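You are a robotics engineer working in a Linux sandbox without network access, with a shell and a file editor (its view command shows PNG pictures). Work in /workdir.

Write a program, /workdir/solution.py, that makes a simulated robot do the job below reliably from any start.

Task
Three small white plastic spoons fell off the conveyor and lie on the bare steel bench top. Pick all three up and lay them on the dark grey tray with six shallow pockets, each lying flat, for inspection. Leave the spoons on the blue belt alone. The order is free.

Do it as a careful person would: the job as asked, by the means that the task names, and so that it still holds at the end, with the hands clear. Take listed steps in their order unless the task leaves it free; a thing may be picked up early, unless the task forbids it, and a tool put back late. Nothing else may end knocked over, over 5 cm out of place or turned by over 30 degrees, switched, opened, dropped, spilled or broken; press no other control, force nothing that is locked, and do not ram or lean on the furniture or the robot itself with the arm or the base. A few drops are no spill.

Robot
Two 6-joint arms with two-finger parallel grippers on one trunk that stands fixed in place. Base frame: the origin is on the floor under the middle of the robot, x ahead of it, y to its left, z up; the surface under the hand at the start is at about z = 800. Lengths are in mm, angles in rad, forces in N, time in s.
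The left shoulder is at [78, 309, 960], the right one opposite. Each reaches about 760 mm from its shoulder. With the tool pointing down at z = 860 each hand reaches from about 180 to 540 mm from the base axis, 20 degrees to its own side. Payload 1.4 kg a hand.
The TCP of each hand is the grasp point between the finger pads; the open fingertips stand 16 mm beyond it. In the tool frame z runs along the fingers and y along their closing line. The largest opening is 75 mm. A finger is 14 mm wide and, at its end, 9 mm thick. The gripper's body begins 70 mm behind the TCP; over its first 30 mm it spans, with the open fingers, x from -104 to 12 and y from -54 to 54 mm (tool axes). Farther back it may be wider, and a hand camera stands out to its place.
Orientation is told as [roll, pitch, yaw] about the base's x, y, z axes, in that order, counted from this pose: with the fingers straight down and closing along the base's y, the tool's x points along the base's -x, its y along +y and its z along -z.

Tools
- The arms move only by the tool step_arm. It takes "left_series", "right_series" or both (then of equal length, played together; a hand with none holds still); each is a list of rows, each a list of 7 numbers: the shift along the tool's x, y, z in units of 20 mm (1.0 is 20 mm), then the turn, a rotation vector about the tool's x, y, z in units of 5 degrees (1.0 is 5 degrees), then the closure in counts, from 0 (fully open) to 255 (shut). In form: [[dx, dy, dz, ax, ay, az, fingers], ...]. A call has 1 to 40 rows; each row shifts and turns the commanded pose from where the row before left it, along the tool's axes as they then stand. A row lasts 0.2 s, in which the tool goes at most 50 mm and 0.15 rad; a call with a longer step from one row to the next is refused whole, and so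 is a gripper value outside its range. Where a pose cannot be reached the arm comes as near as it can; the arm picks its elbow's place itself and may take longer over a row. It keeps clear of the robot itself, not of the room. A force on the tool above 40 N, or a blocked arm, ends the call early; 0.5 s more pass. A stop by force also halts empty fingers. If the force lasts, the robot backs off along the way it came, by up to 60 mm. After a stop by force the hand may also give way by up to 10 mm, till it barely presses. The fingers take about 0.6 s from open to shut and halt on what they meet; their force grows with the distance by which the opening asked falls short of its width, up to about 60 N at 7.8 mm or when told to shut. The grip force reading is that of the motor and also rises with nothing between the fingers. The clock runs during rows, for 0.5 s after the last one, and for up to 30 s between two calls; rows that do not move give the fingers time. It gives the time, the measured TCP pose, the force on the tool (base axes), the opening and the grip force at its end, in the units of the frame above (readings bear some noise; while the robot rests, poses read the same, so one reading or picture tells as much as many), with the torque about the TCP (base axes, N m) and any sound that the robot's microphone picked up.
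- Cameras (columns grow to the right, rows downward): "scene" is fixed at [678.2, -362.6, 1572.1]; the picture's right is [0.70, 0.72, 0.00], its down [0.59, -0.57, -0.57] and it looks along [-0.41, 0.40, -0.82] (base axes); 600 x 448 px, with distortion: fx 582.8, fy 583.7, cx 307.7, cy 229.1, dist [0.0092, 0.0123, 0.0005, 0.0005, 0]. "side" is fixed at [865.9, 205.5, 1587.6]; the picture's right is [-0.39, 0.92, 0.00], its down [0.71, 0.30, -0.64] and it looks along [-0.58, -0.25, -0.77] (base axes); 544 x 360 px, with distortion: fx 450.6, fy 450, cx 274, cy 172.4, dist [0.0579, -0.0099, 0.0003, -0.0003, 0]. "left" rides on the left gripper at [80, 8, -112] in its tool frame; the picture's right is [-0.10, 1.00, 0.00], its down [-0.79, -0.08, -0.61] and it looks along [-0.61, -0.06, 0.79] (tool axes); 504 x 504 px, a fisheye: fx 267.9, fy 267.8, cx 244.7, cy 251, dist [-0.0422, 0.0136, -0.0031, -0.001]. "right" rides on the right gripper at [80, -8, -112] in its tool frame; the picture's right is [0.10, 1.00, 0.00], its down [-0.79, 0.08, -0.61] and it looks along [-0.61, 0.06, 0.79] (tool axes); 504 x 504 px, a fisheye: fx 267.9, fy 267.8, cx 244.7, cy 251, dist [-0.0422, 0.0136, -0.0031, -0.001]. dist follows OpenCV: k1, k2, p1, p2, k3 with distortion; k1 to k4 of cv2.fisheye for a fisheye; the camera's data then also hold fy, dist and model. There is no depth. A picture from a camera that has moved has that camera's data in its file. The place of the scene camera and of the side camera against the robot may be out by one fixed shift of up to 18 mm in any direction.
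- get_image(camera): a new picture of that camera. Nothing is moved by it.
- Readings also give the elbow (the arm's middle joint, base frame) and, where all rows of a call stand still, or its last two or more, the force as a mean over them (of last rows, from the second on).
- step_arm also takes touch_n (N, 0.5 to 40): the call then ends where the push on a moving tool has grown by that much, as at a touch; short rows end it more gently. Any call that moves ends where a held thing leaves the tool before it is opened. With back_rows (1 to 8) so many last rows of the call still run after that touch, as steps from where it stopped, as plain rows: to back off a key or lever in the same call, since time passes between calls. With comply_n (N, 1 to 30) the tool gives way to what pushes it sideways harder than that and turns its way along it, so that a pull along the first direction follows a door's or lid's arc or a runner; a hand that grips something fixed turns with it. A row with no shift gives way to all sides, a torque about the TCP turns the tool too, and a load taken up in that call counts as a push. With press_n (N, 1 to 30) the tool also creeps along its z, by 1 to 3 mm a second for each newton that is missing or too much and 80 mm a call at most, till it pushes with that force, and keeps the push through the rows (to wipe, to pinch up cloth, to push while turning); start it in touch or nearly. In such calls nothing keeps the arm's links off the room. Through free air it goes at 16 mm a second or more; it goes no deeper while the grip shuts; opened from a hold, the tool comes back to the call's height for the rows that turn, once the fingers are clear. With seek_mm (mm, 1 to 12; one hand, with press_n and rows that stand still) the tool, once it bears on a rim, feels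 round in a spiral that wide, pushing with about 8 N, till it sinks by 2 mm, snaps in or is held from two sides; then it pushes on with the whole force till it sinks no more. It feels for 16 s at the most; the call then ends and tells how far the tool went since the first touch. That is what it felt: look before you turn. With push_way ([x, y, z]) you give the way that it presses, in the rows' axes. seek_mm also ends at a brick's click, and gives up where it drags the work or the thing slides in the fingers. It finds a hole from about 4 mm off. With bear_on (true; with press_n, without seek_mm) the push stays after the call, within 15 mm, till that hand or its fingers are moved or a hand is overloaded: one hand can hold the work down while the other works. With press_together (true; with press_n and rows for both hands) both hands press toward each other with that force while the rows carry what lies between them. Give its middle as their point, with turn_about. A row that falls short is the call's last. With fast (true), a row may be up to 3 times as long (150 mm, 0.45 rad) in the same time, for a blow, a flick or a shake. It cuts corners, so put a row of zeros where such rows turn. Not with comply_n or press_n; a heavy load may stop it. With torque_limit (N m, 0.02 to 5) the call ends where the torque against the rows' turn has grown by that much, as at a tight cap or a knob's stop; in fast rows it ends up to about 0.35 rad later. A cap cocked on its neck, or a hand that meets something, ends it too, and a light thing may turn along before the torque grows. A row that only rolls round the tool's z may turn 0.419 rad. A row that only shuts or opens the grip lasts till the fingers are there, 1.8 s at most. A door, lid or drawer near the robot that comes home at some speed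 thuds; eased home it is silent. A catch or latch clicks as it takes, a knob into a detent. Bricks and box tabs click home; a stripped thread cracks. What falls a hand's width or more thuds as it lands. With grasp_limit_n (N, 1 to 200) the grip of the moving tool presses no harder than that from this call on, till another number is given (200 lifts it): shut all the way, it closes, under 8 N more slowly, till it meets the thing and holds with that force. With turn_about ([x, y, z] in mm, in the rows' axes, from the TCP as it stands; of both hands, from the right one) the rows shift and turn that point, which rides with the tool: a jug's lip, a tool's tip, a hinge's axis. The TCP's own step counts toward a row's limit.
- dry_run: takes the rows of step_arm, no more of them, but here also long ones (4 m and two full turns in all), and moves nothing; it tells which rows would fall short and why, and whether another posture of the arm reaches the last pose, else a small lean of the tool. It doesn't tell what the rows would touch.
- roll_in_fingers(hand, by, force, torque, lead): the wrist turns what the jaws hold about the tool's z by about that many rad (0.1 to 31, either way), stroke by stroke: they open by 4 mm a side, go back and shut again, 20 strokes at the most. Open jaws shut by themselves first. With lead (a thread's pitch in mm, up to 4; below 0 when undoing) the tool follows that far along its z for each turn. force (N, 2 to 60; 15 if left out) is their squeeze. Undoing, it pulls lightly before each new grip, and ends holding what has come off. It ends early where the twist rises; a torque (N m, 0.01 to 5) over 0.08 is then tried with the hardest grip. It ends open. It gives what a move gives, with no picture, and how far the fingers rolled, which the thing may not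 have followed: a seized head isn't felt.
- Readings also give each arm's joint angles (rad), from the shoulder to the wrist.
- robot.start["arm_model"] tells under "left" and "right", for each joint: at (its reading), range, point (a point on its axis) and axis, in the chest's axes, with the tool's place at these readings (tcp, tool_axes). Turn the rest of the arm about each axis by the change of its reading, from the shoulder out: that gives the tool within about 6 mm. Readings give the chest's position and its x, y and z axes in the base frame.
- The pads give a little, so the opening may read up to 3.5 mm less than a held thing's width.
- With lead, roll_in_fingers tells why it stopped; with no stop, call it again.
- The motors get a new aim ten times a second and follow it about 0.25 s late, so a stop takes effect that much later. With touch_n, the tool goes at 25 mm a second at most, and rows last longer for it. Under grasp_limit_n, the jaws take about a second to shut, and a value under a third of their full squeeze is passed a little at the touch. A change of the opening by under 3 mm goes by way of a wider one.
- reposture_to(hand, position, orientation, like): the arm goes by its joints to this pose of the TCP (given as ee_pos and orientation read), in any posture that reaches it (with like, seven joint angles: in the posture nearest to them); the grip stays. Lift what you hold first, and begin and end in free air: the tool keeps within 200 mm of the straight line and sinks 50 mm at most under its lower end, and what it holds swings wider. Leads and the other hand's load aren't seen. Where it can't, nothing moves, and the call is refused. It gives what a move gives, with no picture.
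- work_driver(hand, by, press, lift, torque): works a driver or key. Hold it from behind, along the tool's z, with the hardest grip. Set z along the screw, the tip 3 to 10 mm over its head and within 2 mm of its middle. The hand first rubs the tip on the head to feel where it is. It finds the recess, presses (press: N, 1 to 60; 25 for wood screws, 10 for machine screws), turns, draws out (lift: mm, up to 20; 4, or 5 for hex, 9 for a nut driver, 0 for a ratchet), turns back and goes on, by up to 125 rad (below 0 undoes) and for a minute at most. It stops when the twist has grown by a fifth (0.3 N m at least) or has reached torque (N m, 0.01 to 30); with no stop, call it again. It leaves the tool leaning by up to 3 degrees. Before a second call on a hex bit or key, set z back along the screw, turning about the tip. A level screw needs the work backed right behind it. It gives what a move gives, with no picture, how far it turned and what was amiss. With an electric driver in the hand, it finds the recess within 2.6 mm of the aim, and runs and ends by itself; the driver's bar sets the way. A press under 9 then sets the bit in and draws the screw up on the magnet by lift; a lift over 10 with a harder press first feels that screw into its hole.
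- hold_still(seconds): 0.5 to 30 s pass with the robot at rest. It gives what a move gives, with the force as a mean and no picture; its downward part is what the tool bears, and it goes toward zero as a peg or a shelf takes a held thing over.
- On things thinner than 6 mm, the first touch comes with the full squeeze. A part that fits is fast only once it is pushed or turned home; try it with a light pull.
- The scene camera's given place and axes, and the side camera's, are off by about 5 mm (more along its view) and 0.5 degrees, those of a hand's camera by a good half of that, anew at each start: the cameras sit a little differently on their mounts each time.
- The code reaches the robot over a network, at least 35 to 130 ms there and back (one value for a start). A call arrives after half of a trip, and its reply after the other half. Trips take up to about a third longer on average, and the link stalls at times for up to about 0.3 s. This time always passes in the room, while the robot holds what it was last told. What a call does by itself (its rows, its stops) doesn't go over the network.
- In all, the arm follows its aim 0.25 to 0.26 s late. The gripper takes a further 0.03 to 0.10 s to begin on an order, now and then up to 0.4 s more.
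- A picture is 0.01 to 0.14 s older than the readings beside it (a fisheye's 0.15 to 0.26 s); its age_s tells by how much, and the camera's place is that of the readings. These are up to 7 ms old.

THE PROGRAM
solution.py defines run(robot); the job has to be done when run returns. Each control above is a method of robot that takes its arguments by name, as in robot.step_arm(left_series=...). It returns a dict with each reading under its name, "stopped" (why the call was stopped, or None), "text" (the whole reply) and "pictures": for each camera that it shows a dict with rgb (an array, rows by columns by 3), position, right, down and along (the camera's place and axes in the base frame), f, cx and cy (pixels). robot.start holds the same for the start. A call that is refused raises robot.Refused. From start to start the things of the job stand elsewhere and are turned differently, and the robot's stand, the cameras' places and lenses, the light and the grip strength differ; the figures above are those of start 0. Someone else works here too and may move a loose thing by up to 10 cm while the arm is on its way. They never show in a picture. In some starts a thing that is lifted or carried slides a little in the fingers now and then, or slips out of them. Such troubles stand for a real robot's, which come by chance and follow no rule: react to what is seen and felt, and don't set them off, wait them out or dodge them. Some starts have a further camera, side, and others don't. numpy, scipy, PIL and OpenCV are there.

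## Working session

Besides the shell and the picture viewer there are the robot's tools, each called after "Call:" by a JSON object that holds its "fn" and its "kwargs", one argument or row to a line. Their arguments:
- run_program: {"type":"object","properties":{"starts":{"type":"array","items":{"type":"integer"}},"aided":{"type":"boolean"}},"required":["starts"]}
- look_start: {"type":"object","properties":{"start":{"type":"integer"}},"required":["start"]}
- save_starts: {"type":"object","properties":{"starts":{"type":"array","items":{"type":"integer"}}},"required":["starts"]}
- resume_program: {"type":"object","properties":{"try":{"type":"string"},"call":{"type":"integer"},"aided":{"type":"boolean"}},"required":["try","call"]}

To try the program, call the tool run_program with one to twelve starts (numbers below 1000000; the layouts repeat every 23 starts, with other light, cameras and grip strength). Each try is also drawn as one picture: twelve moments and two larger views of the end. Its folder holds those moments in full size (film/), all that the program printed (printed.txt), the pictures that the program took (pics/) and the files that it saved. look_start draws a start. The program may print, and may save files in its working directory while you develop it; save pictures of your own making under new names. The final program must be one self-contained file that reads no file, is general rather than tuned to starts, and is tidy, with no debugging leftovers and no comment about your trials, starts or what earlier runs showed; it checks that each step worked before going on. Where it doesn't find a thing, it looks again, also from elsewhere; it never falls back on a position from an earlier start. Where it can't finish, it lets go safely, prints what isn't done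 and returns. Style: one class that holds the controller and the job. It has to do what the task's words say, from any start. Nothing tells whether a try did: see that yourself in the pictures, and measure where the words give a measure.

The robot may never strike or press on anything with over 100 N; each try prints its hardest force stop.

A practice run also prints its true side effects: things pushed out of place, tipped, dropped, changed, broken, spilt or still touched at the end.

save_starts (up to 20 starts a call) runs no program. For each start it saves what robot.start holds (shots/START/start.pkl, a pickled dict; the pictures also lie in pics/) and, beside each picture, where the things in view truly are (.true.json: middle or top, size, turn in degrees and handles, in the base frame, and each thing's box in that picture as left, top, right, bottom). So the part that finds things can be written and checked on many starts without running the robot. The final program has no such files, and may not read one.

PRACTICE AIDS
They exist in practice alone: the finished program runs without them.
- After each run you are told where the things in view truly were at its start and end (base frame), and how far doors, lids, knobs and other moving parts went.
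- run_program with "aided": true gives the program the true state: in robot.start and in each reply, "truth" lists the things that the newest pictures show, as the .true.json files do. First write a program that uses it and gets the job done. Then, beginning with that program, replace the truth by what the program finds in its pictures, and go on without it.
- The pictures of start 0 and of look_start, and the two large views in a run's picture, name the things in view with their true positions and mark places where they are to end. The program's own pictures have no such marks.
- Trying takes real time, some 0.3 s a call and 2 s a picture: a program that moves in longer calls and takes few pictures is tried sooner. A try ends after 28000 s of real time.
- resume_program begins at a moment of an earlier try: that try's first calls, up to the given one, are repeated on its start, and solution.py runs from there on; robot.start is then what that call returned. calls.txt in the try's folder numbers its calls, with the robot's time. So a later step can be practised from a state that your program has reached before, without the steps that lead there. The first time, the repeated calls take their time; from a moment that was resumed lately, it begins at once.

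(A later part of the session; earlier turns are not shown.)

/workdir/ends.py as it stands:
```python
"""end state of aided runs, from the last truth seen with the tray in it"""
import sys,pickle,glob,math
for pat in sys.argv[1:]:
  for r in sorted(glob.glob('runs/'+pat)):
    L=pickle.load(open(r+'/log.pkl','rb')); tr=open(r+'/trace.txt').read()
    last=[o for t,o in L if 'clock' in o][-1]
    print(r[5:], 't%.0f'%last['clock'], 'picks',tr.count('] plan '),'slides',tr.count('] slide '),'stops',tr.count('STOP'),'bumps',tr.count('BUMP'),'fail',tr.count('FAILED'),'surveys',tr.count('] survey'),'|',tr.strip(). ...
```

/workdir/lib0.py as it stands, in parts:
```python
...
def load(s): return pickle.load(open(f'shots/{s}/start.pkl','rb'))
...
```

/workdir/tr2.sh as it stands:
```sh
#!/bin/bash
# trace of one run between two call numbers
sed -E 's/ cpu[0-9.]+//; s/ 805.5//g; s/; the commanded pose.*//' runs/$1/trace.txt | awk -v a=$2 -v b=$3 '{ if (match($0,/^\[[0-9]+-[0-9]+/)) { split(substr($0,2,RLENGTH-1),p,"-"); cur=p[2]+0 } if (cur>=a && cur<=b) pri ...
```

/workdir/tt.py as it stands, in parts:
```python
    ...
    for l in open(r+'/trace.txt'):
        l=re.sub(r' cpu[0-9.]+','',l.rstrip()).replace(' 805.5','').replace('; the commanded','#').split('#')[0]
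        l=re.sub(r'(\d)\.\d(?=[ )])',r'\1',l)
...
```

Call:
{"fn": "run_program", "kwargs": {
  "starts": [46,47,48,49,50,51,52,53,54,55,56,57],
  "aided": true
}}

```text
start 46: the program ran to its end; ended at 332 s after 231 calls; force stops 0; side effects: none; picture: runs/022_start46/film.png
truly, at the start (base frame, mm): plastic spoon middle [538.0, 152.0, 803.0], turned -21.0 degrees; sample tray middle [432.0, -23.0, 805.0], turned -85.0 degrees; plastic spoon middle [382.0, -265.0, 803.0], turned 163.0 degrees; plastic spoon middle [392.0, -158.0, 803.0], turned 15.0 degrees; tare key middle [533.0, 407.0, 836.0], slid to -0.0 (shut 0.0, open 2.0); sample cup middle [546.0, 300.0, 828.0], turned -90.0 degrees; bench scale middle [601.0, 450.0, 821.0], turned -90.0 degrees; batch card middle [551.0, 625.0, 801.0], turned -86.0 degrees; scrap cup middle [625.0, -485.0, 828.0], turned -90.0 degrees; catch tray middle [704.0, -171.0, 825.0], turned -90.0 degrees; tub lid middle [671.0, 305.0, 856.0], turned -90.0 degrees
truly, at the end (base frame, mm): plastic spoon middle [391.0, 7.0, 808.0], turned 95.0 degrees; sample tray middle [432.0, -23.0, 805.0], turned -85.0 degrees; plastic spoon middle [395.0, -59.0, 808.0], turned -88.0 degrees; plastic spoon middle [434.0, -58.0, 808.0], turned 95.0 degrees; tare key middle [533.0, 407.0, 836.0], slid to -0.0 (shut 0.0, open 2.0); sample cup middle [546.0, 300.0, 828.0], turned -90.0 degrees; bench scale middle [601.0, 450.0, 821.0], turned -90.0 degrees; scrap cup middle [625.0, -485.0, 828.0], turned -90.0 degrees
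truly, parts that move: tare key slides from 0 (shut) to 2 (open) mm: -0 at the start, -0 to -0 on the way, -0 at the end; encoder arm turns from 0 (shut) to 100 (open) degrees: -0 at the start, -0 to -0 on the way, -0 at the end; measuring wheel turns from 0 (shut) to 360 (open) degrees: -0 at the start, -0 to -0 on the way, -0 at the end; start button slides from 0 (shut) to 4 (open) mm: -0 at the start, -0 to -0 on the way, -0 at the end
Done: all three spoons lie flat in pockets of the tray.

start 47: the program ran to its end; ended at 239 s after 166 calls; force stops 0; side effects: none; picture: runs/022_start47/film.png
truly, at the start (base frame, mm): plastic spoon middle [303.0, 42.0, 803.0], turned -76.0 degrees; sample tray middle [457.0, 80.0, 805.0], turned 174.0 degrees; plastic spoon middle [402.0, -186.0, 803.0], turned 151.0 degrees; plastic spoon middle [294.0, -184.0, 803.0], turned 162.0 degrees; sample cup middle [560.0, 300.0, 828.0], turned -90.0 degrees; tare key middle [547.0, 407.0, 836.0], slid to -0.0 (shut 0.0, open 2.0); measuring wheel middle [715.0, -6.0, 932.0], turned to -0.0 degrees (shut 0.0, open 360.0); tub lid middle [685.0, 305.0, 856.0], turned -90.0 degrees; catch tray middle [654.0, -171.0, 825.0], turned -90.0 degrees; encoder arm middle [731.0, 31.0, 929.0], turned to -0.0 degrees (shut 0.0, open 100.0); batch tub middle [685.0, 305.0, 829.0], turned -90.0 degrees
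truly, at the end (base frame, mm): plastic spoon middle [425.0, 122.0, 808.0], turned -4.0 degrees; sample tray middle [457.0, 80.0, 805.0], turned 174.0 degrees; plastic spoon middle [418.0, 42.0, 808.0], turned 173.0 degrees; plastic spoon middle [425.0, 84.0, 808.0], turned 177.0 degrees; tare key middle [547.0, 407.0, 836.0], slid to -0.0 (shut 0.0, open 2.0); sample cup middle [560.0, 300.0, 828.0], turned -90.0 degrees; scrap cup middle [575.0, -485.0, 828.0], turned -90.0 degrees; bench scale middle [615.0, 450.0, 821.0], turned -90.0 degrees; start button middle [572.0, -605.0, 874.0], slid to -0.0 (shut 0.0, open 4.0)
truly, parts that move: tare key slides from 0 (shut) to 2 (open) mm: -0 at the start, -0 to -0 on the way, -0 at the end; measuring wheel turns from 0 (shut) to 360 (open) degrees: -0 at the start, -0 to -0 on the way, -0 at the end; encoder arm turns from 0 (shut) to 100 (open) degrees: -0 at the start, -0 to -0 on the way, -0 at the end; start button slides from 0 (shut) to 4 (open) mm: -0 at the start, -0 to -0 on the way, -0 at the end; speed dial turns from 0 (shut) to 120 (open) degrees: 0 at the start, 0 to 0 on the way, 0 at the end
Done: all three spoons lie flat in pockets of the tray.

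start 48: the program ran to its end; ended at 251 s after 173 calls; force stops 0; side effects: none; picture: runs/022_start48/film.png
truly, at the start (base frame, mm): plastic spoon middle [426.0, 174.0, 803.0], turned -16.0 degrees; sample tray middle [404.0, 67.0, 805.0], turned 170.0 degrees; plastic spoon middle [466.0, -157.0, 803.0], turned -73.0 degrees; plastic spoon middle [342.0, -206.0, 803.0], turned -46.0 degrees; tare key middle [522.0, 457.0, 836.0], slid to -0.0 (shut 0.0, open 2.0); sample cup middle [535.0, 350.0, 828.0], turned -90.0 degrees; bench scale middle [590.0, 500.0, 821.0], turned -90.0 degrees; catch tray middle [604.0, -121.0, 825.0], turned -90.0 degrees; batch card middle [540.0, 675.0, 801.0], turned -86.0 degrees; scrap cup middle [525.0, -435.0, 828.0], turned -90.0 degrees; tub lid middle [660.0, 355.0, 856.0], turned -90.0 degrees; measuring wheel middle [665.0, 44.0, 932.0], turned to -0.0 degrees (shut 0.0, open 360.0); batch tub middle [660.0, 355.0, 829.0], turned -90.0 degrees; plastic spoon middle [717.0, -109.0, 903.0], turned -125.0 degrees; encoder arm middle [681.0, 81.0, 929.0], turned to -0.0 degrees (shut 0.0, open 100.0)
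truly, at the end (base frame, mm): plastic spoon middle [447.0, 99.0, 808.0], turned -12.0 degrees; sample tray middle [404.0, 67.0, 805.0], turned 170.0 degrees; plastic spoon middle [362.0, 35.0, 808.0], turned 170.0 degrees; plastic spoon middle [443.0, 60.0, 808.0], turned -5.0 degrees; sample cup middle [535.0, 350.0, 828.0], turned -90.0 degrees; tare key middle [522.0, 457.0, 836.0], slid to -0.0 (shut 0.0, open 2.0); scrap cup middle [525.0, -435.0, 828.0], turned -90.0 degrees; start button middle [522.0, -555.0, 874.0], slid to -0.0 (shut 0.0, open 4.0); stop button middle [522.0, -625.0, 874.0], slid to -0.0 (shut 0.0, open 4.0); bench scale middle [590.0, 500.0, 821.0], turned -90.0 degrees; speed dial middle [595.0, -555.0, 883.0], turned to 0.0 degrees (shut 0.0, open 120.0); tub lid middle [660.0, 355.0, 856.0], turned -90.0 degrees
truly, parts that move: tare key slides from 0 (shut) to 2 (open) mm: -0 at the start, -0 to -0 on the way, -0 at the end; measuring wheel turns from 0 (shut) to 360 (open) degrees: -0 at the start, -0 to -0 on the way, -0 at the end; encoder arm turns from 0 (shut) to 100 (open) degrees: -0 at the start, -0 to -0 on the way, -0 at the end; start button slides from 0 (shut) to 4 (open) mm: -0 at the start, -0 to -0 on the way, -0 at the end; stop button slides from 0 (shut) to 4 (open) mm: -0 at the start, -0 to -0 on the way, -0 at the end; speed dial turns from 0 (shut) to 120 (open) degrees: 0 at the start, 0 to 0 on the way, 0 at the end
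Done: all three spoons lie flat in pockets of the tray.

start 49: the program ran to its end; ended at 213 s after 142 calls; force stops 0; side effects: none; picture: runs/022_start49/film.png
truly, at the start (base frame, mm): plastic spoon middle [272.0, 61.0, 803.0], turned -67.0 degrees; sample tray middle [331.0, -84.0, 805.0], turned -173.0 degrees; plastic spoon middle [333.0, -265.0, 803.0], turned -106.0 degrees; plastic spoon middle [262.0, -317.0, 803.0], turned 1.0 degrees; scrap cup middle [525.0, -485.0, 828.0], turned -90.0 degrees; start button middle [522.0, -605.0, 874.0], slid to -0.0 (shut 0.0, open 4.0); catch tray middle [604.0, -171.0, 825.0], turned -90.0 degrees; scorched spoon middle [614.0, -506.0, 807.0], turned 86.0 degrees; measuring wheel middle [665.0, -6.0, 932.0], turned to -0.0 degrees (shut 0.0, open 360.0); sample cup middle [440.0, 300.0, 828.0], turned -90.0 degrees; inspection dish middle [645.0, -475.0, 808.0], turned -90.0 degrees; speed dial middle [595.0, -605.0, 883.0], turned to 0.0 degrees (shut 0.0, open 120.0); stop button middle [522.0, -675.0, 874.0], slid to -0.0 (shut 0.0, open 4.0); scorched spoon middle [679.0, -445.0, 807.0], turned -93.0 degrees; encoder arm middle [681.0, 31.0, 929.0], turned to -0.0 degrees (shut 0.0, open 100.0); plastic spoon middle [717.0, -159.0, 903.0], turned -125.0 degrees
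truly, at the end (base frame, mm): plastic spoon middle [363.0, -40.0, 808.0], turned 6.0 degrees; sample tray middle [331.0, -84.0, 805.0], turned -173.0 degrees; plastic spoon middle [372.0, -119.0, 808.0], turned -174.0 degrees; plastic spoon middle [368.0, -79.0, 808.0], turned 9.0 degrees; tare key middle [427.0, 407.0, 836.0], slid to -0.0 (shut 0.0, open 2.0); sample cup middle [440.0, 300.0, 828.0], turned -90.0 degrees; bench scale middle [495.0, 450.0, 821.0], turned -90.0 degrees; tub lid middle [565.0, 305.0, 856.0], turned -90.0 degrees; scrap cup middle [525.0, -485.0, 828.0], turned -90.0 degrees; batch tub middle [565.0, 305.0, 829.0], turned -90.0 degrees; start button middle [522.0, -605.0, 874.0], slid to -0.0 (shut 0.0, open 4.0); batch card middle [445.0, 625.0, 801.0], turned -86.0 degrees; catch tray middle [604.0, -171.0, 825.0], turned -90.0 degrees; scorched spoon middle [614.0, -506.0, 807.0], turned 86.0 degrees; speed dial middle [595.0, -605.0, 883.0], turned to 0.0 degrees (shut 0.0, open 120.0); stop button middle [522.0, -675.0, 874.0], slid to -0.0 (shut 0.0, open 4.0)
truly, parts that move: start button slides from 0 (shut) to 4 (open) mm: -0 at the start, -0 to -0 on the way, -0 at the end; measuring wheel turns from 0 (shut) to 360 (open) degrees: -0 at the start, -0 to -0 on the way, -0 at the end; speed dial turns from 0 (shut) to 120 (open) degrees: 0 at the start, 0 to 0 on the way, 0 at the end; stop button slides from 0 (shut) to 4 (open) mm: -0 at the start, -0 to -0 on the way, -0 at the end; encoder arm turns from 0 (shut) to 100 (open) degrees: -0 at the start, -0 to -0 on the way, -0 at the end; tare key slides from 0 (shut) to 2 (open) mm: -0 at the start, -0 to -0 on the way, -0 at the end
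Done: all three spoons lie flat in pockets of the tray.

start 50: the program ran to its end; ended at 222 s after 150 calls; force stops 0; side effects: none; picture: runs/022_start50/film.png
truly, at the start (base frame, mm): plastic spoon middle [244.0, 74.0, 803.0], turned 175.0 degrees; sample tray middle [275.0, -75.0, 805.0], turned 179.0 degrees; plastic spoon middle [392.0, -174.0, 803.0], turned 179.0 degrees; plastic spoon middle [353.0, -318.0, 803.0], turned 174.0 degrees; scrap cup middle [525.0, -485.0, 828.0], turned -90.0 degrees; catch tray middle [604.0, -171.0, 825.0], turned -90.0 degrees; measuring wheel middle [665.0, -6.0, 932.0], turned to -0.0 degrees (shut 0.0, open 360.0); sample cup middle [496.0, 300.0, 828.0], turned -90.0 degrees; encoder arm middle [681.0, 31.0, 929.0], turned to -0.0 degrees (shut 0.0, open 100.0); start button middle [522.0, -605.0, 874.0], slid to -0.0 (shut 0.0, open 4.0); plastic spoon middle [717.0, -159.0, 903.0], turned -125.0 degrees; scorched spoon middle [614.0, -506.0, 807.0], turned 86.0 degrees
truly, at the end (base frame, mm): plastic spoon middle [313.0, -36.0, 808.0], turned 179.0 degrees; sample tray middle [275.0, -75.0, 805.0], turned 179.0 degrees; plastic spoon middle [311.0, -115.0, 808.0], turned 179.0 degrees; plastic spoon middle [312.0, -76.0, 808.0], turned 179.0 degrees; tare key middle [483.0, 407.0, 836.0], slid to -0.0 (shut 0.0, open 2.0); sample cup middle [496.0, 300.0, 828.0], turned -90.0 degrees; scrap cup middle [525.0, -485.0, 828.0], turned -90.0 degrees; bench scale middle [551.0, 450.0, 821.0], turned -90.0 degrees; tub lid middle [621.0, 305.0, 856.0], turned -90.0 degrees; start button middle [522.0, -605.0, 874.0], slid to -0.0 (shut 0.0, open 4.0); batch tub middle [621.0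, 305.0, 829.0], turned -90.0 degrees; batch card middle [501.0, 625.0, 801.0], turned -86.0 degrees; catch tray middle [604.0, -171.0, 825.0], turned -90.0 degrees; scorched spoon middle [614.0, -506.0, 807.0], turned 86.0 degrees
truly, parts that move: measuring wheel turns from 0 (shut) to 360 (open) degrees: -0 at the start, -0 to -0 on the way, -0 at the end; encoder arm turns from 0 (shut) to 100 (open) degrees: -0 at the start, -0 to -0 on the way, -0 at the end; start button slides from 0 (shut) to 4 (open) mm: -0 at the start, -0 to -0 on the way, -0 at the end; tare key slides from 0 (shut) to 2 (open) mm: -0 at the start, -0 to -0 on the way, -0 at the end; pressure knob turns from 0 (shut) to 180 (open) degrees: 180 at the start, 180 to 180 on the way, 180 at the end; speed dial turns from 0 (shut) to 120 (open) degrees: 0 at the start, 0 to 0 on the way, 0 at the end; stop button slides from 0 (shut) to 4 (open) mm: -0 at the start, -0 to -0 on the way, -0 at the end
Done: all three spoons lie flat in pockets of the tray.

start 51: the program ran to its end; ended at 404 s after 265 calls; force stops 0; side effects: none; picture: runs/022_start51/film.png
truly, at the start (base frame, mm): plastic spoon middle [470.0, 235.0, 803.0], turned 178.0 degrees; sample tray middle [431.0, 44.0, 805.0], turned 177.0 degrees; plastic spoon middle [301.0, 5.0, 803.0], turned 135.0 degrees; plastic spoon middle [428.0, -97.0, 803.0], turned 40.0 degrees; tare key middle [483.0, 507.0, 836.0], slid to -0.0 (shut 0.0, open 2.0); sample cup middle [496.0, 400.0, 828.0], turned -90.0 degrees; bench scale middle [551.0, 550.0, 821.0], turned -90.0 degrees; batch card middle [501.0, 725.0, 801.0], turned -86.0 degrees; tub lid middle [621.0, 405.0, 856.0], turned -90.0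 degrees; batch tub middle [621.0, 405.0, 829.0], turned -90.0 degrees
truly, at the end (base frame, mm): plastic spoon middle [398.0, 84.0, 808.0], turned 174.0 degrees; sample tray middle [431.0, 43.0, 805.0], turned 177.0 degrees; plastic spoon middle [395.0, 46.0, 808.0], turned 176.0 degrees; plastic spoon middle [464.0, 3.0, 808.0], turned -2.0 degrees; sample cup middle [496.0, 400.0, 828.0], turned -90.0 degrees; tare key middle [483.0, 507.0, 836.0], slid to -0.0 (shut 0.0, open 2.0); scrap cup middle [575.0, -385.0, 828.0], turned -90.0 degrees; start button middle [572.0, -505.0, 874.0], slid to -0.0 (shut 0.0, open 4.0); tub lid middle [621.0, 405.0, 856.0], turned -90.0 degrees; bench scale middle [551.0, 550.0, 821.0], turned -90.0 degrees; batch tub middle [621.0, 405.0, 829.0], turned -90.0 degrees; stop button middle [572.0, -575.0, 874.0], slid to -0.0 (shut 0.0, open 4.0)
truly, parts that move: tare key slides from 0 (shut) to 2 (open) mm: -0 at the start, -0 to -0 on the way, -0 at the end; start button slides from 0 (shut) to 4 (open) mm: -0 at the start, -0 to -0 on the way, -0 at the end; stop button slides from 0 (shut) to 4 (open) mm: -0 at the start, -0 to -0 on the way, -0 at the end; speed dial turns from 0 (shut) to 120 (open) degrees: 0 at the start, 0 to 0 on the way, 0 at the end; measuring wheel turns from 0 (shut) to 360 (open) degrees: -0 at the start, -0 to -0 on the way, -0 at the end; encoder arm turns from 0 (shut) to 100 (open) degrees: -0 at the start, -0 to -0 on the way, -0 at the end; direction switch turns from 0 (shut) to 60 (open) degrees: 0 at the start, 0 to 0 on the way, 0 at the end; main switch turns from 0 (shut) to 90 (open) degrees: 90 at the start, 90 to 90 on the way, 90 at the end
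Done: all three spoons lie flat in pockets of the tray.

start 52: the program ran to its end; ended at 226 s after 151 calls; force stops 0; side effects: none; picture: runs/022_start52/film.png
truly, at the start (base frame, mm): plastic spoon middle [382.0, 164.0, 803.0], turned -175.0 degrees; sample tray middle [305.0, 14.0, 805.0], turned 89.0 degrees; plastic spoon middle [493.0, -77.0, 803.0], turned -93.0 degrees; plastic spoon middle [421.0, -160.0, 803.0], turned 141.0 degrees; sample cup middle [549.0, 350.0, 828.0], turned -90.0 degrees; catch tray middle [654.0, -121.0, 825.0], turned -90.0 degrees; tare key middle [536.0, 457.0, 836.0], slid to -0.0 (shut 0.0, open 2.0); measuring wheel middle [715.0, 44.0, 932.0], turned to -0.0 degrees (shut 0.0, open 360.0); scrap cup middle [575.0, -435.0, 828.0], turned -90.0 degrees; encoder arm middle [731.0, 81.0, 929.0], turned to -0.0 degrees (shut 0.0, open 100.0); tub lid middle [674.0, 355.0, 856.0], turned -90.0 degrees
truly, at the end (base frame, mm): plastic spoon middle [265.0, -21.0, 808.0], turned 88.0 degrees; sample tray middle [305.0, 14.0, 805.0], turned 89.0 degrees; plastic spoon middle [306.0, 50.0, 808.0], turned -94.0 degrees; plastic spoon middle [267.0, 51.0, 808.0], turned -91.0 degrees; sample cup middle [549.0, 350.0, 828.0], turned -90.0 degrees; tare key middle [536.0, 457.0, 836.0], slid to -0.0 (shut 0.0, open 2.0); scrap cup middle [575.0, -435.0, 828.0], turned -90.0 degrees; start button middle [572.0, -555.0, 874.0], slid to -0.0 (shut 0.0, open 4.0); bench scale middle [604.0, 500.0, 821.0], turned -90.0 degrees
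truly, parts that move: tare key slides from 0 (shut) to 2 (open) mm: -0 at the start, -0 to -0 on the way, -0 at the end; measuring wheel turns from 0 (shut) to 360 (open) degrees: -0 at the start, -0 to -0 on the way, -0 at the end; encoder arm turns from 0 (shut) to 100 (open) degrees: -0 at the start, -0 to -0 on the way, -0 at the end; start button slides from 0 (shut) to 4 (open) mm: -0 at the start, -0 to -0 on the way, -0 at the end; speed dial turns from 0 (shut) to 120 (open) degrees: 0 at the start, 0 to 0 on the way, 0 at the end; stop button slides from 0 (shut) to 4 (open) mm: -0 at the start, -0 to -0 on the way, -0 at the end
Done: all three spoons lie flat in pockets of the tray.

start 53: the program ran to its end; ended at 241 s after 164 calls; force stops 0; side effects: none; picture: runs/022_start53/film.png
truly, at the start (base frame, mm): plastic spoon middle [383.0, 197.0, 803.0], turned -5.0 degrees; sample tray middle [416.0, -67.0, 805.0], turned -13.0 degrees; plastic spoon middle [481.0, -236.0, 803.0], turned -109.0 degrees; plastic spoon middle [279.0, -71.0, 803.0], turned -65.0 degrees; sample cup middle [491.0, 300.0, 828.0], turned -90.0 degrees; catch tray middle [654.0, -171.0, 825.0], turned -90.0 degrees; tare key middle [478.0, 407.0, 836.0], slid to -0.0 (shut 0.0, open 2.0); tub lid middle [616.0, 305.0, 856.0], turned -90.0 degrees; batch tub middle [616.0, 305.0, 829.0], turned -90.0 degrees; scrap cup middle [575.0, -485.0, 828.0], turned -90.0 degrees; measuring wheel middle [715.0, -6.0, 932.0], turned to -0.0 degrees (shut 0.0, open 360.0); encoder arm middle [731.0, 31.0, 929.0], turned to -0.0 degrees (shut 0.0, open 100.0); plastic spoon middle [767.0, -159.0, 903.0], turned -125.0 degrees; bench scale middle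 [546.0, 450.0, 821.0], turned -90.0 degrees
truly, at the end (base frame, mm): plastic spoon middle [431.0, 12.0, 808.0], turned -11.0 degrees; sample tray middle [458.0, -33.0, 805.0], turned -11.0 degrees; plastic spoon middle [413.0, -64.0, 808.0], turned -15.0 degrees; plastic spoon middle [424.0, -26.0, 808.0], turned -15.0 degrees; tare key middle [478.0, 407.0, 836.0], slid to -0.0 (shut 0.0, open 2.0); sample cup middle [491.0, 300.0, 828.0], turned -90.0 degrees; bench scale middle [546.0, 450.0, 821.0], turned -90.0 degrees; tub lid middle [616.0, 305.0, 856.0], turned -90.0 degrees; scrap cup middle [575.0, -485.0, 828.0], turned -90.0 degrees; batch tub middle [616.0, 305.0, 829.0], turned -90.0 degrees; batch card middle [496.0, 625.0, 801.0], turned -86.0 degrees; start button middle [572.0, -605.0, 874.0], slid to -0.0 (shut 0.0, open 4.0)
truly, parts that move: tare key slides from 0 (shut) to 2 (open) mm: -0 at the start, -0 to -0 on the way, -0 at the end; measuring wheel turns from 0 (shut) to 360 (open) degrees: -0 at the start, -0 to -0 on the way, -0 at the end; encoder arm turns from 0 (shut) to 100 (open) degrees: -0 at the start, -0 to -0 on the way, -0 at the end; start button slides from 0 (shut) to 4 (open) mm: -0 at the start, -0 to -0 on the way, -0 at the end
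Done: all three spoons lie flat in pockets of the tray.

start 54: the program ran to its end; ended at 324 s after 223 calls; force stops 0; side effects: none; picture: runs/022_start54/film.png
truly, at the start (base frame, mm): plastic spoon middle [414.0, 90.0, 803.0], turned -123.0 degrees; sample tray middle [269.0, 64.0, 805.0], turned 77.0 degrees; plastic spoon middle [470.0, -67.0, 803.0], turned 92.0 degrees; plastic spoon middle [341.0, -268.0, 803.0], turned 109.0 degrees; sample cup middle [497.0, 350.0, 828.0], turned -90.0 degrees; measuring wheel middle [665.0, 44.0, 932.0], turned to -0.0 degrees (shut 0.0, open 360.0); catch tray middle [604.0, -121.0, 825.0], turned -90.0 degrees; encoder arm middle [681.0, 81.0, 929.0], turned to -0.0 degrees (shut 0.0, open 100.0); scrap cup middle [525.0, -435.0, 828.0], turned -90.0 degrees; tub lid middle [622.0, 355.0, 856.0], turned -90.0 degrees; tare key middle [484.0, 457.0, 836.0], slid to -0.0 (shut 0.0, open 2.0); batch tub middle [622.0, 355.0, 829.0], turned -90.0 degrees
truly, at the end (base frame, mm): plastic spoon middle [223.0, 35.0, 808.0], turned -102.0 degrees; sample tray middle [269.0, 64.0, 805.0], turned 77.0 degrees; plastic spoon middle [240.0, 108.0, 808.0], turned 69.0 degrees; plastic spoon middle [277.0, 100.0, 808.0], turned -102.0 degrees; sample cup middle [497.0, 350.0, 828.0], turned -90.0 degrees; tare key middle [484.0, 457.0, 836.0], slid to -0.0 (shut 0.0, open 2.0); scrap cup middle [525.0, -435.0, 828.0], turned -90.0 degrees; start button middle [522.0, -555.0, 874.0], slid to -0.0 (shut 0.0, open 4.0); bench scale middle [552.0, 500.0, 821.0], turned -90.0 degrees; tub lid middle [622.0, 355.0, 856.0], turned -90.0 degrees; batch tub middle [622.0, 355.0, 829.0], turned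 -90.0 degrees; stop button middle [522.0, -625.0, 874.0], slid to -0.0 (shut 0.0, open 4.0); speed dial middle [595.0, -555.0, 883.0], turned to 0.0 degrees (shut 0.0, open 120.0); inspection dish middle [645.0, -425.0, 808.0], turned -90.0 degrees
truly, parts that move: measuring wheel turns from 0 (shut) to 360 (open) degrees: -0 at the start, -0 to -0 on the way, -0 at the end; encoder arm turns from 0 (shut) to 100 (open) degrees: -0 at the start, -0 to -0 on the way, -0 at the end; tare key slides from 0 (shut) to 2 (open) mm: -0 at the start, -0 to -0 on the way, -0 at the end; start button slides from 0 (shut) to 4 (open) mm: -0 at the start, -0 to -0 on the way, -0 at the end; stop button slides from 0 (shut) to 4 (open) mm: -0 at the start, -0 to -0 on the way, -0 at the end; speed dial turns from 0 (shut) to 120 (open) degrees: 0 at the start, 0 to 0 on the way, 0 at the end
Done: all three spoons lie flat in pockets of the tray.

start 55: the program ran to its end; ended at 222 s after 147 calls; force stops 0; side effects: none; picture: runs/022_start55/film.png
truly, at the start (base frame, mm): plastic spoon middle [400.0, 232.0, 803.0], turned 168.0 degrees; sample tray middle [377.0, -71.0, 805.0], turned 88.0 degrees; plastic spoon middle [455.0, -257.0, 803.0], turned -62.0 degrees; plastic spoon middle [391.0, -315.0, 803.0], turned -61.0 degrees; scrap cup middle [625.0, -485.0, 828.0], turned -90.0 degrees; start button middle [622.0, -605.0, 874.0], slid to -0.0 (shut 0.0, open 4.0); catch tray middle [704.0, -171.0, 825.0], turned -90.0 degrees; sample cup middle [591.0, 300.0, 828.0], turned -90.0 degrees
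truly, at the end (base frame, mm): plastic spoon middle [377.0, -34.0, 808.0], turned 89.0 degrees; sample tray middle [377.0, -71.0, 805.0], turned 88.0 degrees; plastic spoon middle [339.0, -33.0, 808.0], turned -92.0 degrees; plastic spoon middle [417.0, -34.0, 808.0], turned 87.0 degrees; tare key middle [578.0, 407.0, 836.0], slid to -0.0 (shut 0.0, open 2.0); sample cup middle [591.0, 300.0, 828.0], turned -90.0 degrees; scrap cup middle [625.0, -485.0, 828.0], turned -90.0 degrees; bench scale middle [646.0, 450.0, 821.0], turned -90.0 degrees
truly, parts that move: start button slides from 0 (shut) to 4 (open) mm: -0 at the start, -0 to -0 on the way, -0 at the end; tare key slides from 0 (shut) to 2 (open) mm: -0 at the start, -0 to -0 on the way, -0 at the end; encoder arm turns from 0 (shut) to 100 (open) degrees: -0 at the start, -0 to -0 on the way, -0 at the end; measuring wheel turns from 0 (shut) to 360 (open) degrees: -0 at the start, -0 to -0 on the way, -0 at the end; speed dial turns from 0 (shut) to 120 (open) degrees: 0 at the start, 0 to 0 on the way, 0 at the end; stop button slides from 0 (shut) to 4 (open) mm: -0 at the start, -0 to -0 on the way, -0 at the end
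Done: all three spoons lie flat in pockets of the tray.

start 56: the program ran to its end; ended at 233 s after 156 calls; force stops 0; side effects: none; picture: runs/022_start56/film.png
truly, at the start (base frame, mm): plastic spoon middle [422.0, 236.0, 803.0], turned 69.0 degrees; sample tray middle [363.0, 57.0, 805.0], turned 172.0 degrees; plastic spoon middle [358.0, -78.0, 803.0], turned 90.0 degrees; plastic spoon middle [343.0, -238.0, 803.0], turned 87.0 degrees; tare key middle [499.0, 457.0, 836.0], slid to -0.0 (shut 0.0, open 2.0); sample cup middle [512.0, 350.0, 828.0], turned -90.0 degrees; bench scale middle [567.0, 500.0, 821.0], turned -90.0 degrees; batch card middle [517.0, 675.0, 801.0], turned -86.0 degrees; catch tray middle [654.0, -121.0, 825.0], turned -90.0 degrees; tub lid middle [637.0, 355.0, 856.0], turned -90.0 degrees; batch tub middle [637.0, 355.0, 829.0], turned -90.0 degrees; measuring wheel middle [715.0, 44.0, 932.0], turned to -0.0 degrees (shut 0.0, open 360.0); scrap cup middle [575.0, -435.0, 828.0], turned -90.0 degrees
truly, at the end (base frame, mm): plastic spoon middle [397.0, 50.0, 808.0], turned -17.0 degrees; sample tray middle [363.0, 57.0, 805.0], turned 172.0 degrees; plastic spoon middle [322.0, 25.0, 808.0], turned -7.0 degrees; plastic spoon middle [395.0, 13.0, 808.0], turned -9.0 degrees; sample cup middle [512.0, 350.0, 828.0], turned -90.0 degrees; tare key middle [499.0, 457.0, 836.0], slid to -0.0 (shut 0.0, open 2.0); scrap cup middle [575.0, -435.0, 828.0], turned -90.0 degrees; bench scale middle [567.0, 500.0, 821.0], turned -90.0 degrees; start button middle [572.0, -555.0, 874.0], slid to -0.0 (shut 0.0, open 4.0); tub lid middle [637.0, 355.0, 856.0], turned -90.0 degrees; batch tub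 middle [637.0, 355.0, 829.0], turned -90.0 degrees
truly, parts that move: tare key slides from 0 (shut) to 2 (open) mm: -0 at the start, -0 to -0 on the way, -0 at the end; measuring wheel turns from 0 (shut) to 360 (open) degrees: -0 at the start, -0 to -0 on the way, -0 at the end; start button slides from 0 (shut) to 4 (open) mm: -0 at the start, -0 to -0 on the way, -0 at the end; encoder arm turns from 0 (shut) to 100 (open) degrees: -0 at the start, -0 to -0 on the way, -0 at the end; speed dial turns from 0 (shut) to 120 (open) degrees: 0 at the start, 0 to 0 on the way, 0 at the end; stop button slides from 0 (shut) to 4 (open) mm: -0 at the start, -0 to -0 on the way, -0 at the end
Done: all three spoons lie flat in pockets of the tray.

start 57: the program ran to its end; ended at 270 s after 204 calls; force stops 0; side effects: none; picture: runs/022_start57/film.png
truly, at the start (base frame, mm): plastic spoon middle [410.0, 226.0, 803.0], turned -15.0 degrees; sample tray middle [398.0, 6.0, 805.0], turned 116.0 degrees; plastic spoon middle [321.0, -155.0, 803.0], turned 22.0 degrees; plastic spoon middle [322.0, -257.0, 803.0], turned -73.0 degrees; tare key middle [477.0, 457.0, 836.0], slid to -0.0 (shut 0.0, open 2.0); sample cup middle [490.0, 350.0, 828.0], turned -90.0 degrees; bench scale middle [545.0, 500.0, 821.0], turned -90.0 degrees; tub lid middle [615.0, 355.0, 856.0], turned -90.0 degrees; batch card middle [495.0, 675.0, 801.0], turned -86.0 degrees; batch tub middle [615.0, 355.0, 829.0], turned -90.0 degrees; catch tray middle [654.0, -121.0, 825.0], turned -90.0 degrees; scrap cup middle [575.0, -435.0, 828.0], turned -90.0 degrees
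truly, at the end (base frame, mm): plastic spoon middle [416.0, 55.0, 808.0], turned -63.0 degrees; sample tray middle [398.0, 6.0, 805.0], turned 116.0 degrees; plastic spoon middle [381.0, 38.0, 808.0], turned 117.0 degrees; plastic spoon middle [345.0, 23.0, 808.0], turned 115.0 degrees; sample cup middle [490.0, 350.0, 828.0], turned -90.0 degrees; tare key middle [477.0, 457.0, 836.0], slid to -0.0 (shut 0.0, open 2.0); bench scale middle [545.0, 500.0, 821.0], turned -90.0 degrees; tub lid middle [615.0, 355.0, 856.0], turned -90.0 degrees; batch tub middle [615.0, 355.0, 829.0], turned -90.0 degrees; start button middle [572.0, -555.0, 874.0], slid to -0.0 (shut 0.0, open 4.0); stop button middle [572.0, -625.0, 874.0], slid to -0.0 (shut 0.0, open 4.0)
truly, parts that move: tare key slides from 0 (shut) to 2 (open) mm: -0 at the start, -0 to -0 on the way, -0 at the end; start button slides from 0 (shut) to 4 (open) mm: -0 at the start, -0 to -0 on the way, -0 at the end; encoder arm turns from 0 (shut) to 100 (open) degrees: -0 at the start, -0 to -0 on the way, -0 at the end; measuring wheel turns from 0 (shut) to 360 (open) degrees: -0 at the start, -0 to -0 on the way, -0 at the end; speed dial turns from 0 (shut) to 120 (open) degrees: 0 at the start, 0 to 0 on the way, 0 at the end; stop button slides from 0 (shut) to 4 (open) mm: -0 at the start, -0 to -0 on the way, -0 at the end
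Done: all three spoons lie flat in pockets of the tray.
```

```bash
cd /workdir && python ends.py '022_*'
```

```text
022_start46 t332 picks 5 slides 0 stops 1 bumps 0 fail 1 surveys 1 | Done: all three spoons lie flat in pockets of the tray.
022_start47 t239 picks 4 slides 0 stops 0 bumps 0 fail 2 surveys 1 | Done: all three spoons lie flat in pockets of the tray.
022_start48 t251 picks 4 slides 0 stops 0 bumps 0 fail 0 surveys 1 | Done: all three spoons lie flat in pockets of the tray.
022_start49 t213 picks 3 slides 0 stops 0 bumps 0 fail 0 surveys 1 | Done: all three spoons lie flat in pockets of the tray.
022_start50 t222 picks 4 slides 0 stops 0 bumps 0 fail 0 surveys 1 | Done: all three spoons lie flat in pockets of the tray.
022_start51 t404 picks 7 slides 0 stops 3 bumps 0 fail 3 surveys 1 | Done: all three spoons lie flat in pockets of the tray.
022_start52 t226 picks 3 slides 0 stops 0 bumps 0 fail 0 surveys 1 | Done: all three spoons lie flat in pockets of the tray.
022_start53 t241 picks 3 slides 0 stops 0 bumps 0 fail 0 surveys 1 | Done: all three spoons lie flat in pockets of the tray.
022_start54 t324 picks 5 slides 0 stops 2 bumps 0 fail 2 surveys 1 | Done: all three spoons lie flat in pockets of the tray.
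022_start55 t222 picks 3 slides 0 stops 0 bumps 0 fail 0 surveys 1 | Done: all three spoons lie flat in pockets of the tray.
022_start56 t233 picks 3 slides 0 stops 0 bumps 0 fail 0 surveys 1 | Done: all three spoons lie flat in pockets of the tray.
022_start57 t270 picks 3 slides 0 stops 0 bumps 0 fail 0 surveys 1 | Done: all three spoons lie flat in pockets of the tray.
```

```bash
cd /workdir && python tt.py '022_start46' '022_start47' '022_start51' '022_start53' '022_start54' '022_start57'; grep -E "measure_tray|lay " runs/022_start53/trace.txt | sed -E 's/ cpu[0-9.]+//; s/tilt.*//' | tail -22
```

```text
== runs/022_start46
[0-40 t51] survey (557 152 -22)0.55/0 (582 425 -34)0.32/0 (410 -154 14)0.69/0 (390 -261 162)0.66/0
[40-43 t84] laid   TRUE 
[43-43 t84] plan left (557 152 -22) turned 0 lean 30 cost 1.64
   STOP 67 stopped in row 7 (left hand): the held thing left the tool
[66-67 t117] go FAILED left (409 -63 853 -85) [-56 -87   6. ] [ -0  -0 -25.4] deg
[76-79 t132] laid   TRUE  (-88 18 804 y91 t13)
[79-79 t132] plan left (460 68 4) turned -90 lean 0 open 66 cost 6.61 RELAY
[115-119 t187] laid   TRUE 
[119-119 t187] plan left (370 122 90) turned 180 lean 0 cost 0.35
[154-158 t233] laid [5]  TRUE 
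[158-158 t233] plan right (390 -261 162) turned 180 lean 0 cost 0.32
[190-194 t281] laid [2] [5]  TRUE 
[194-194 t281] plan right (410 -154 14) turned -0 lean 0 cost 0.32
[226-230 t327] laid [2] [1] [5]  TRUE 
Done: all three spoons lie flat in pockets of the tray.
== runs/022_start47
[0-42 t50] survey (304 40 -76)0.78/0 (289 -181 161)0.76/0 (398 -182 152)0.75/0
[42-45 t82] laid   TRUE 
[45-45 t82] plan right (398 -182 152) turned 180 lean 14 cost 1.07
[77-81 t126] laid [5]  TRUE 
[81-81 t126] plan left (289 -181 161) turned 180 lean 20 cost 1.13
[85-91 t146] go FAILED left (289 -186 838 -18) [  2  -2 -10.9] [-0.  -0  0.6] deg
[81-91 t146] pick none
[91-97 t151] go FAILED left (287 -183 896 -18) [-0  0 45.5] [0 0 0. ] deg
[100-100 t154] plan left (304 40 -76) turned 0 lean 0 cost 0.20
[130-134 t195] laid [3] [5]  TRUE 
[134-134 t195] plan right (292 -186 162) turned 180 lean 20 cost 1.39
[161-165 t234] laid [5] [4] [3]  TRUE 
Done: all three spoons lie flat in pockets of the tray.
== runs/022_start51
[0-40 t53] survey (476 229 178)0.70/0 (435 -100 38)0.77/0 (302 5 134)0.56/0 (360 74 -94)0.32/0F (193 43 -172)0
[40-44 t87] laid   TRUE 
[44-44 t87] plan left (476 229 178) turned 180 lean 20 cost 1.18
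   STOP 68 stopped in row 4 (left hand): the held thing left the tool
[67-68 t123] go FAILED left (468 37 853 -4) [  -9 -136   -1.9] [ 0  1.  -1.1] deg
[77-80 t137] laid   TRUE 
[80-80 t137] plan right (435 -100 38) turned 0 lean 20 cost 1.12
[80-84 t148] pick none
[89-89 t154] plan right (515 -61 37) turned 0 lean 30 cost 1.69
[119-124 t199] laid [3]  TRUE 
[124-124 t199] plan left (501 194 -86) turned 180 lean 0 cost 0.63 STUB
   STOP 147 stopped in row 3 (left hand): the held thing left the tool
[146-147 t235] go FAILED left (490 217 851 94) [-4 -2.  23.4] [-0  1 -0.2] deg
[155-158 t251] laid [3]  TRUE  (-57 -102 803 y99 t180)
[158-158 t251] plan left (501 133 -86) turned 180 lean 0 cost 0.71 STUB
   STOP 178 stopped in row 3 (left hand): the held thing left the tool
[177-178 t284] go FAILED left (494 155 851 94) [-4 -0 27.7] [-0  1.  -0.5] deg
[186-189 t301] laid [3]  TRUE  (-58 -88 803 y96 t180)
[189-189 t301] plan left (501 118 -88) turned 180 lean 0 cost 0.70 STUB
[225-229 t359] laid [2]F [3]  TRUE 
[229-229 t359] plan left (303 4 134) turned 180 lean 0 cost 0.19
[259-264 t400] laid [1] [2]F [3]  TRUE 
Done: all three spoons lie flat in pockets of the tray.
== runs/022_start53
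[0-40 t52] survey (392 203 -4)0.79/0 (520 428 -34)0.31/0 (469 409 -124)0.31/0 (290 -71 -64)0.66/0 (492 -235 -1
[40-43 t85] laid   TRUE 
[43-43 t85] plan right (492 -235 -107) turned 0 lean 0 cost 0.73
[78-82 t137] laid [5]  TRUE 
[82-82 t137] plan left (392 203 -4) turned -0 lean 7 cost 0.55
[115-119 t185] laid [3] [5]  TRUE 
[119-119 t185] plan left (290 -71 -64) turned -0 lean 7 cost 0.55
[159-163 t236] laid [3] [4] [5]  TRUE 
Done: all three spoons lie flat in pockets of the tray.
== runs/022_start54
[0-39 t54] survey (407 83 -124)0.74/0 (461 -64 91)0.71/0 (179 -6 171)0.34/0 (328 -265 108)0.71/0
[39-42 t87] laid   TRUE 
[42-42 t87] plan left (407 83 -124) turned 0 lean 0 cost 0.38
[69-73 t130] laid [2]  TRUE 
[73-73 t130] plan right (328 -265 108) turned 180 lean 0 cost 0.21
   STOP 95 stopped in row 5 (right hand): the held thing left the tool
[94-95 t160] go FAILED right (231 106 850 77) [-86 309  -2.9] [ -1   0 125.6] deg
[104-107 t176] laid [2]  TRUE 
[107-107 t176] plan right (317 -243 117) turned 180 lean 0 cost 0.19
   STOP 128 stopped in row 7 (right hand): the held thing left the tool
[127-128 t206] go FAILED right (230 107 850 77) [-66 259  -1.6] [ -0   0.  104. ] deg
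[137-140 t222] laid [2]  TRUE 
[140-140 t222] plan right (461 -64 91) turned -0 lean 0 cost 0.17
[174-178 t268] laid [2] [5]  TRUE 
[178-178 t268] plan right (296 -154 169) turned 180 lean 0 cost 0.06
[218-222 t319] laid [2] [4] [5]  TRUE 
Done: all three spoons lie flat in pockets of the tray.
== runs/022_start57
[0-39 t49] survey (407 223 -16)0.78/0 (314 -155 21)0.71/0 (173 7 -133)0.33/0 (311 -266 -73)0.66/0
[39-43 t83] laid   TRUE 
[43-43 t83] plan right (311 -266 -73) turned -0 lean 0 cost 0.41
[106-110 t161] laid [5]  TRUE 
[110-110 t161] plan right (314 -155 21) turned 0 lean 0 cost 0.18
[166-170 t226] laid [5] [4]  TRUE 
[170-170 t226] plan left (407 223 -16) turned 0 lean 0 cost 0.18
[199-203 t266] laid [5] [4] [3]  TRUE 
Done: all three spoons lie flat in pockets of the tray.
[20-20 t24] measure_tray left q0.99 n277 d218 (419.5 -65.3 811.7 168) 
[25-25 t32] measure_tray right q0.72 n148 d361 (417.1 -70.5 805.4 172) 
[28-28 t35] measure_tray right q1.00 n259 d300 (424.5 -64.4 811.1 169) 
[31-31 t40] measure_tray right q1.00 n270 d244 (426.4 -62.3 811.4 168) 
[34-34 t43] measure_tray right q1.00 n220 d300 (425.5 -62.1 810.5 168) 
[37-37 t47] measure_tray right q1.00 n282 d222 (426.8 -63.4 811.6 168) 
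[40-40 t52] measure_tray right q1.00 n280 d223 (426.0 -61.2 811.6 168) 
[43-43 t85] measure_tray right q1.00 n278 d233 (427.3 -63.3 811.3 168) 
[65-65 t117] measure_tray right q1.00 n146 d231 (467.6 -24.8 810.5 169) 
[68-68 t121] measure_tray right q0.96 n134 d195 (467.7 -24.6 811.2 169) 
[77-77 t130] measure_tray right q0.99 n127 d181 (468.1 -25.1 811.2 169) 
[61-78 t132] lay True
[82-82 t137] measure_tray right q1.00 n254 d232 (468.1 -25.3 811.5 169) 
[108-108 t172] measure_tray left q0.97 n155 d193 (466.5 -26.5 810.7 169) 
[114-114 t178] measure_tray left q0.96 n158 d178 (466.6 -26.4 811.0 169) 
[103-115 t180] lay True
[119-119 t185] measure_tray left q1.00 n279 d228 (467.7 -26.8 811.5 169) 
[141-141 t213] measure_tray left q0.98 n160 d187 (468.0 -24.3 811.0 170) 
[150-150 t222] measure_tray left q0.99 n136 d170 (467.6 -25.4 811.4 169) 
[158-158 t230] measure_tray left q0.98 n123 d171 (466.2 -26.8 811.3 169) 
[137-159 t232] lay True
[163-163 t236] measure_tray left q1.00 n275 d226 (469.2 -24.3 811.6 170) 
```

```bash
cd /workdir && python - <<'EOF'
import pickle,numpy as np
np.set_printoptions(precision=2,suppress=True,linewidth=200)
L=pickle.load(open('runs/022_start47/log.pkl','rb'))
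for i,(t,o) in enumerate(L):
    if t=='drive' and 82<=o['n']<=98:
        r=L[i-1][1]; print(o['n'],o['hand'],o['q'],'want',o['change'],'got',o['got'],o['t1'][:3,3].round(0),r['left_elbow'],r['left_ft_force'],r['stopped'])
print(L[0][1]['arm_model']['left']['range'])
EOF
./tr2.sh 022_start57 43 110
```

```text
82 right [ 0.75  0.7   1.13  0.79  1.54 -0.05] want [-0.88 -0.83  0.78  0.57  0.   -0.12] got [-0.88 -0.84  0.79  0.56  0.01 -0.13] [ 251. -332.  990.] [43.1, 298.6, 1221.8] [-0.1, 0.4, -0.3] None
83 left [-0.14 -0.14  1.92  1.34  1.55 -0.22] want [ 1.29  1.22 -1.31 -0.15  0.25  0.93] got [ 1.29  1.19 -1.25 -0.19  0.24  0.92] [ 284. -180.  875.] [155.9, 71.9, 1092.6] [-5.2, 15.3, -2.1] None
86 left [1.16 1.04 0.67 1.16 1.8  0.7 ] want [-0.    0.08 -0.   -0.06  0.01  0.02] got [ 0.    0.05  0.   -0.04  0.    0.01] [ 287. -184.  849.] [162.7, 65.8, 1079.4] [-4.3, 11.1, -0.4] None
87 left [1.16 1.1  0.67 1.11 1.8  0.72] want [-0.    0.02 -0.01 -0.02  0.01  0.01] got [0. 0. 0. 0. 0. 0.] [ 287. -184.  849.] [162.7, 65.8, 1079.4] [-2.3, 4.7, 0.1] None
88 left [1.16 1.1  0.67 1.11 1.8  0.72] want [-0.    0.02 -0.01 -0.02  0.01  0.01] got [ 0.  0. -0.  0.  0.  0.] [ 287. -184.  849.] [162.7, 65.8, 1079.4] [-1.6, 5.6, 0.3] None
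89 left [1.16 1.1  0.67 1.11 1.8  0.72] want [-0.    0.02 -0.01 -0.02  0.01  0.01] got [0. 0. 0. 0. 0. 0.] [ 287. -184.  849.] [162.7, 65.8, 1079.4] [-1.6, 5.4, 0.5] None
90 left [1.16 1.1  0.67 1.11 1.8  0.72] want [-0.    0.02 -0.01 -0.02  0.01  0.01] got [0. 0. 0. 0. 0. 0.] [ 287. -184.  849.] [162.7, 65.8, 1079.4] [-2.1, 5.3, -0.2] None
91 left [1.16 1.1  0.67 1.11 1.8  0.72] want [-0.    0.02 -0.01 -0.02  0.01  0.01] got [0. 0. 0. 0. 0. 0.] [ 287. -184.  849.] [162.7, 65.8, 1079.4] [-2.2, 5.9, 0.6] None
92 left [1.16 1.1  0.67 1.11 1.8  0.72] want [ 0.    0.08 -0.35  0.27  0.    0.  ] got [ 0.    0.   -0.01  0.    0.    0.  ] [ 287. -184.  851.] [162.7, 65.8, 1079.4] [-3.4, 6.8, -0.2] None
93 left [1.16 1.1  0.66 1.12 1.8  0.72] want [ 0.    0.08 -0.34  0.26  0.    0.  ] got [0. 0. 0. 0. 0. 0.] [ 287. -184.  851.] [162.7, 65.8, 1079.4] [-2.5, 7.8, -0.7] None
94 left [1.16 1.1  0.66 1.12 1.8  0.72] want [ 0.    0.08 -0.34  0.26  0.    0.  ] got [0. 0. 0. 0. 0. 0.] [ 287. -184.  851.] [162.7, 65.8, 1079.4] [-2.8, 8.2, -1.1] None
95 left [1.16 1.1  0.66 1.12 1.8  0.72] want [ 0.    0.08 -0.34  0.26  0.    0.  ] got [0. 0. 0. 0. 0. 0.] [ 287. -184.  851.] [162.7, 65.8, 1079.4] [-3.6, 7.6, 0.1] None
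96 left [1.16 1.1  0.66 1.12 1.8  0.72] want [ 0.    0.08 -0.34  0.26  0.    0.  ] got [0. 0. 0. 0. 0. 0.] [ 287. -184.  851.] [162.7, 65.8, 1079.4] [-2.9, 7.7, -0.5] None
97 left [1.16 1.1  0.66 1.12 1.8  0.72] want [ 0.    0.08 -0.34  0.26  0.    0.  ] got [0. 0. 0. 0. 0. 0.] [ 287. -184.  851.] [162.7, 65.8, 1079.4] [-2.2, 7.5, 0.3] None
98 left [1.16 1.1  0.66 1.12 1.8  0.72] want [-0.03 -0.58  0.63 -0.34 -0.25 -0.8 ] got [-0.03 -0.58  0.63 -0.34 -0.24 -0.79] [ 270. -138.  957.] [123.6, 164.4, 1190.0] [2.6, -9.1, 2.6] None
[[-2.58309, 3.01942], [-1.53589, 2.05949], [0.0, 0.0], [0.03491, 3.05433], [-1.53589, 1.53589], [0.03491, 3.10669], [-2.05949, 2.05949]]
[43-43 t83] measure_tray right q1.00 n278 d236 (390.7 3.9 811.9 116) tilt [-0.  -0.1]
[39-43 t83] inspect_tray True laid  | (407.2 223.2 -16)0.78/0 (314.3 -155.1 21)0.71/0 (173.2 7.2 -133)0.33/0 (311.1 -266.0 -73)0.66/0
[43-43 t83] plan right (311.1 -266.0 -73) turned -0 lean 0 open 40 cost 0.41
[46-48 t100] settle [-0.7  0.5 -0.1] [0.4 0.5 0. ] deg F [0.4, 0.8, 1.4]
     match 0.80 (312.1 -269.3 -74) moved (0.4 0.0 0.0 1)
[50-56 t106] touch_down h 3.0 [-0.4 -0.2 -3. ] [0.6 3.3 0.3] deg F [-1.3, -1.2, 2.7]
     match 0.86 (310.9 -265.8 808.5 -73) moved (-3.7 -0.2 0.0 1)
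[58-60 t110] settle [-0.4 -0.5 -1.7] [ 0.3  1.3 -0. ] deg F [1.9, -1.6, 1.6]
     match 0.83 (311.2 -265.9 808.5 -73) moved (0.2 0.3 0.0 -0)
[62-70 t118] touch_down h 0.6 [ 0.6 -0.8 -0.9] [0.7 4.4 0.2] deg F [-0.5, -0.6, 1.2]
     match 0.83 (311.2 -265.4 809.2 -73) moved (-0.4 0.2 0.0 -0)
[72-74 t123] set_fingers right 0 -> 24.7 f 15.4 at (312.2 -265.6 819.6 -73)
[43-74 t123] pick [ 0.8  0.  10.3]
     match 0.68 (336.5 25.6 841.4 114) moved (-0.0 0.1 -0.0 -1)
[78-78 t131] measure_tray right q0.97 n266 d161 (385.9 4.2 811.2 116) tilt [ 0.2 -0. ]
[78-84 t136] settle [-0.3  0.6  0.2] [-0.5  0.4 -0.1] deg F [0.0, 0.5, -1.5]
     match 0.87 (332.9 24.4 822.6 117) moved (0.8 0.4 -0.0 1)
[86-86 t138] measure_tray right q0.98 n251 d143 (388.0 3.5 812.1 116) tilt [-0.  -0.1]
[86-92 t143] settle [-0.5 -1.2 -3.5] [-0.7  0.9 -0.1] deg F [-0.6, 0.4, -0.7]
     match 0.81 (335.8 24.3 827.0 117) moved (-0.8 0.3 -0.0 1)
[94-94 t144] measure_tray right q0.99 n262 d148 (387.2 4.2 811.6 116) tilt [ 0.1 -0.1]
[94-100 t150] settle [-1.2 -0.8 -0.7] [-1.1  1.3  0.1] deg F [2.6, 3.3, -0.4]
     match 0.88 (335.8 26.0 823.7 115) moved (0.4 -0.7 0.0 -1)
[102-102 t151] measure_tray right q0.98 n256 d146 (387.3 5.0 811.7 116) tilt [-0.1 -0.1]
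[102-103 t152] settle [ 0.3 -0.2 -0.4] [-1.1  0.5 -0.2] deg F [-2.1, -2.2, -1.9]
     match 0.87 (334.2 25.2 823.7 117) moved (-0.3 0.3 -0.0 1)
[105-105 t153] measure_tray right q0.98 n257 d145 (387.0 4.5 811.4 116) tilt [ 0.1 -0.1]
[105-106 t155] set_fingers right 40.0 -> 39.9 f 0.0 at (335.5 26.4 833.7 116)
[74-106 t155] lay True
[110-110 t161] measure_tray right q1.00 n275 d239 (389.6 2.1 810.3 115) tilt [0.1 0. ]
[106-110 t161] inspect_tray True laid [5] | (407.2 223.2 -16)0.78/0 (314.3 -155.1 21)0.71/0 (173.2 7.2 -133)0.33/0
[110-110 t161] plan right (314.3 -155.1 21) turned 0 lean 0 open 40 cost 0.18
```

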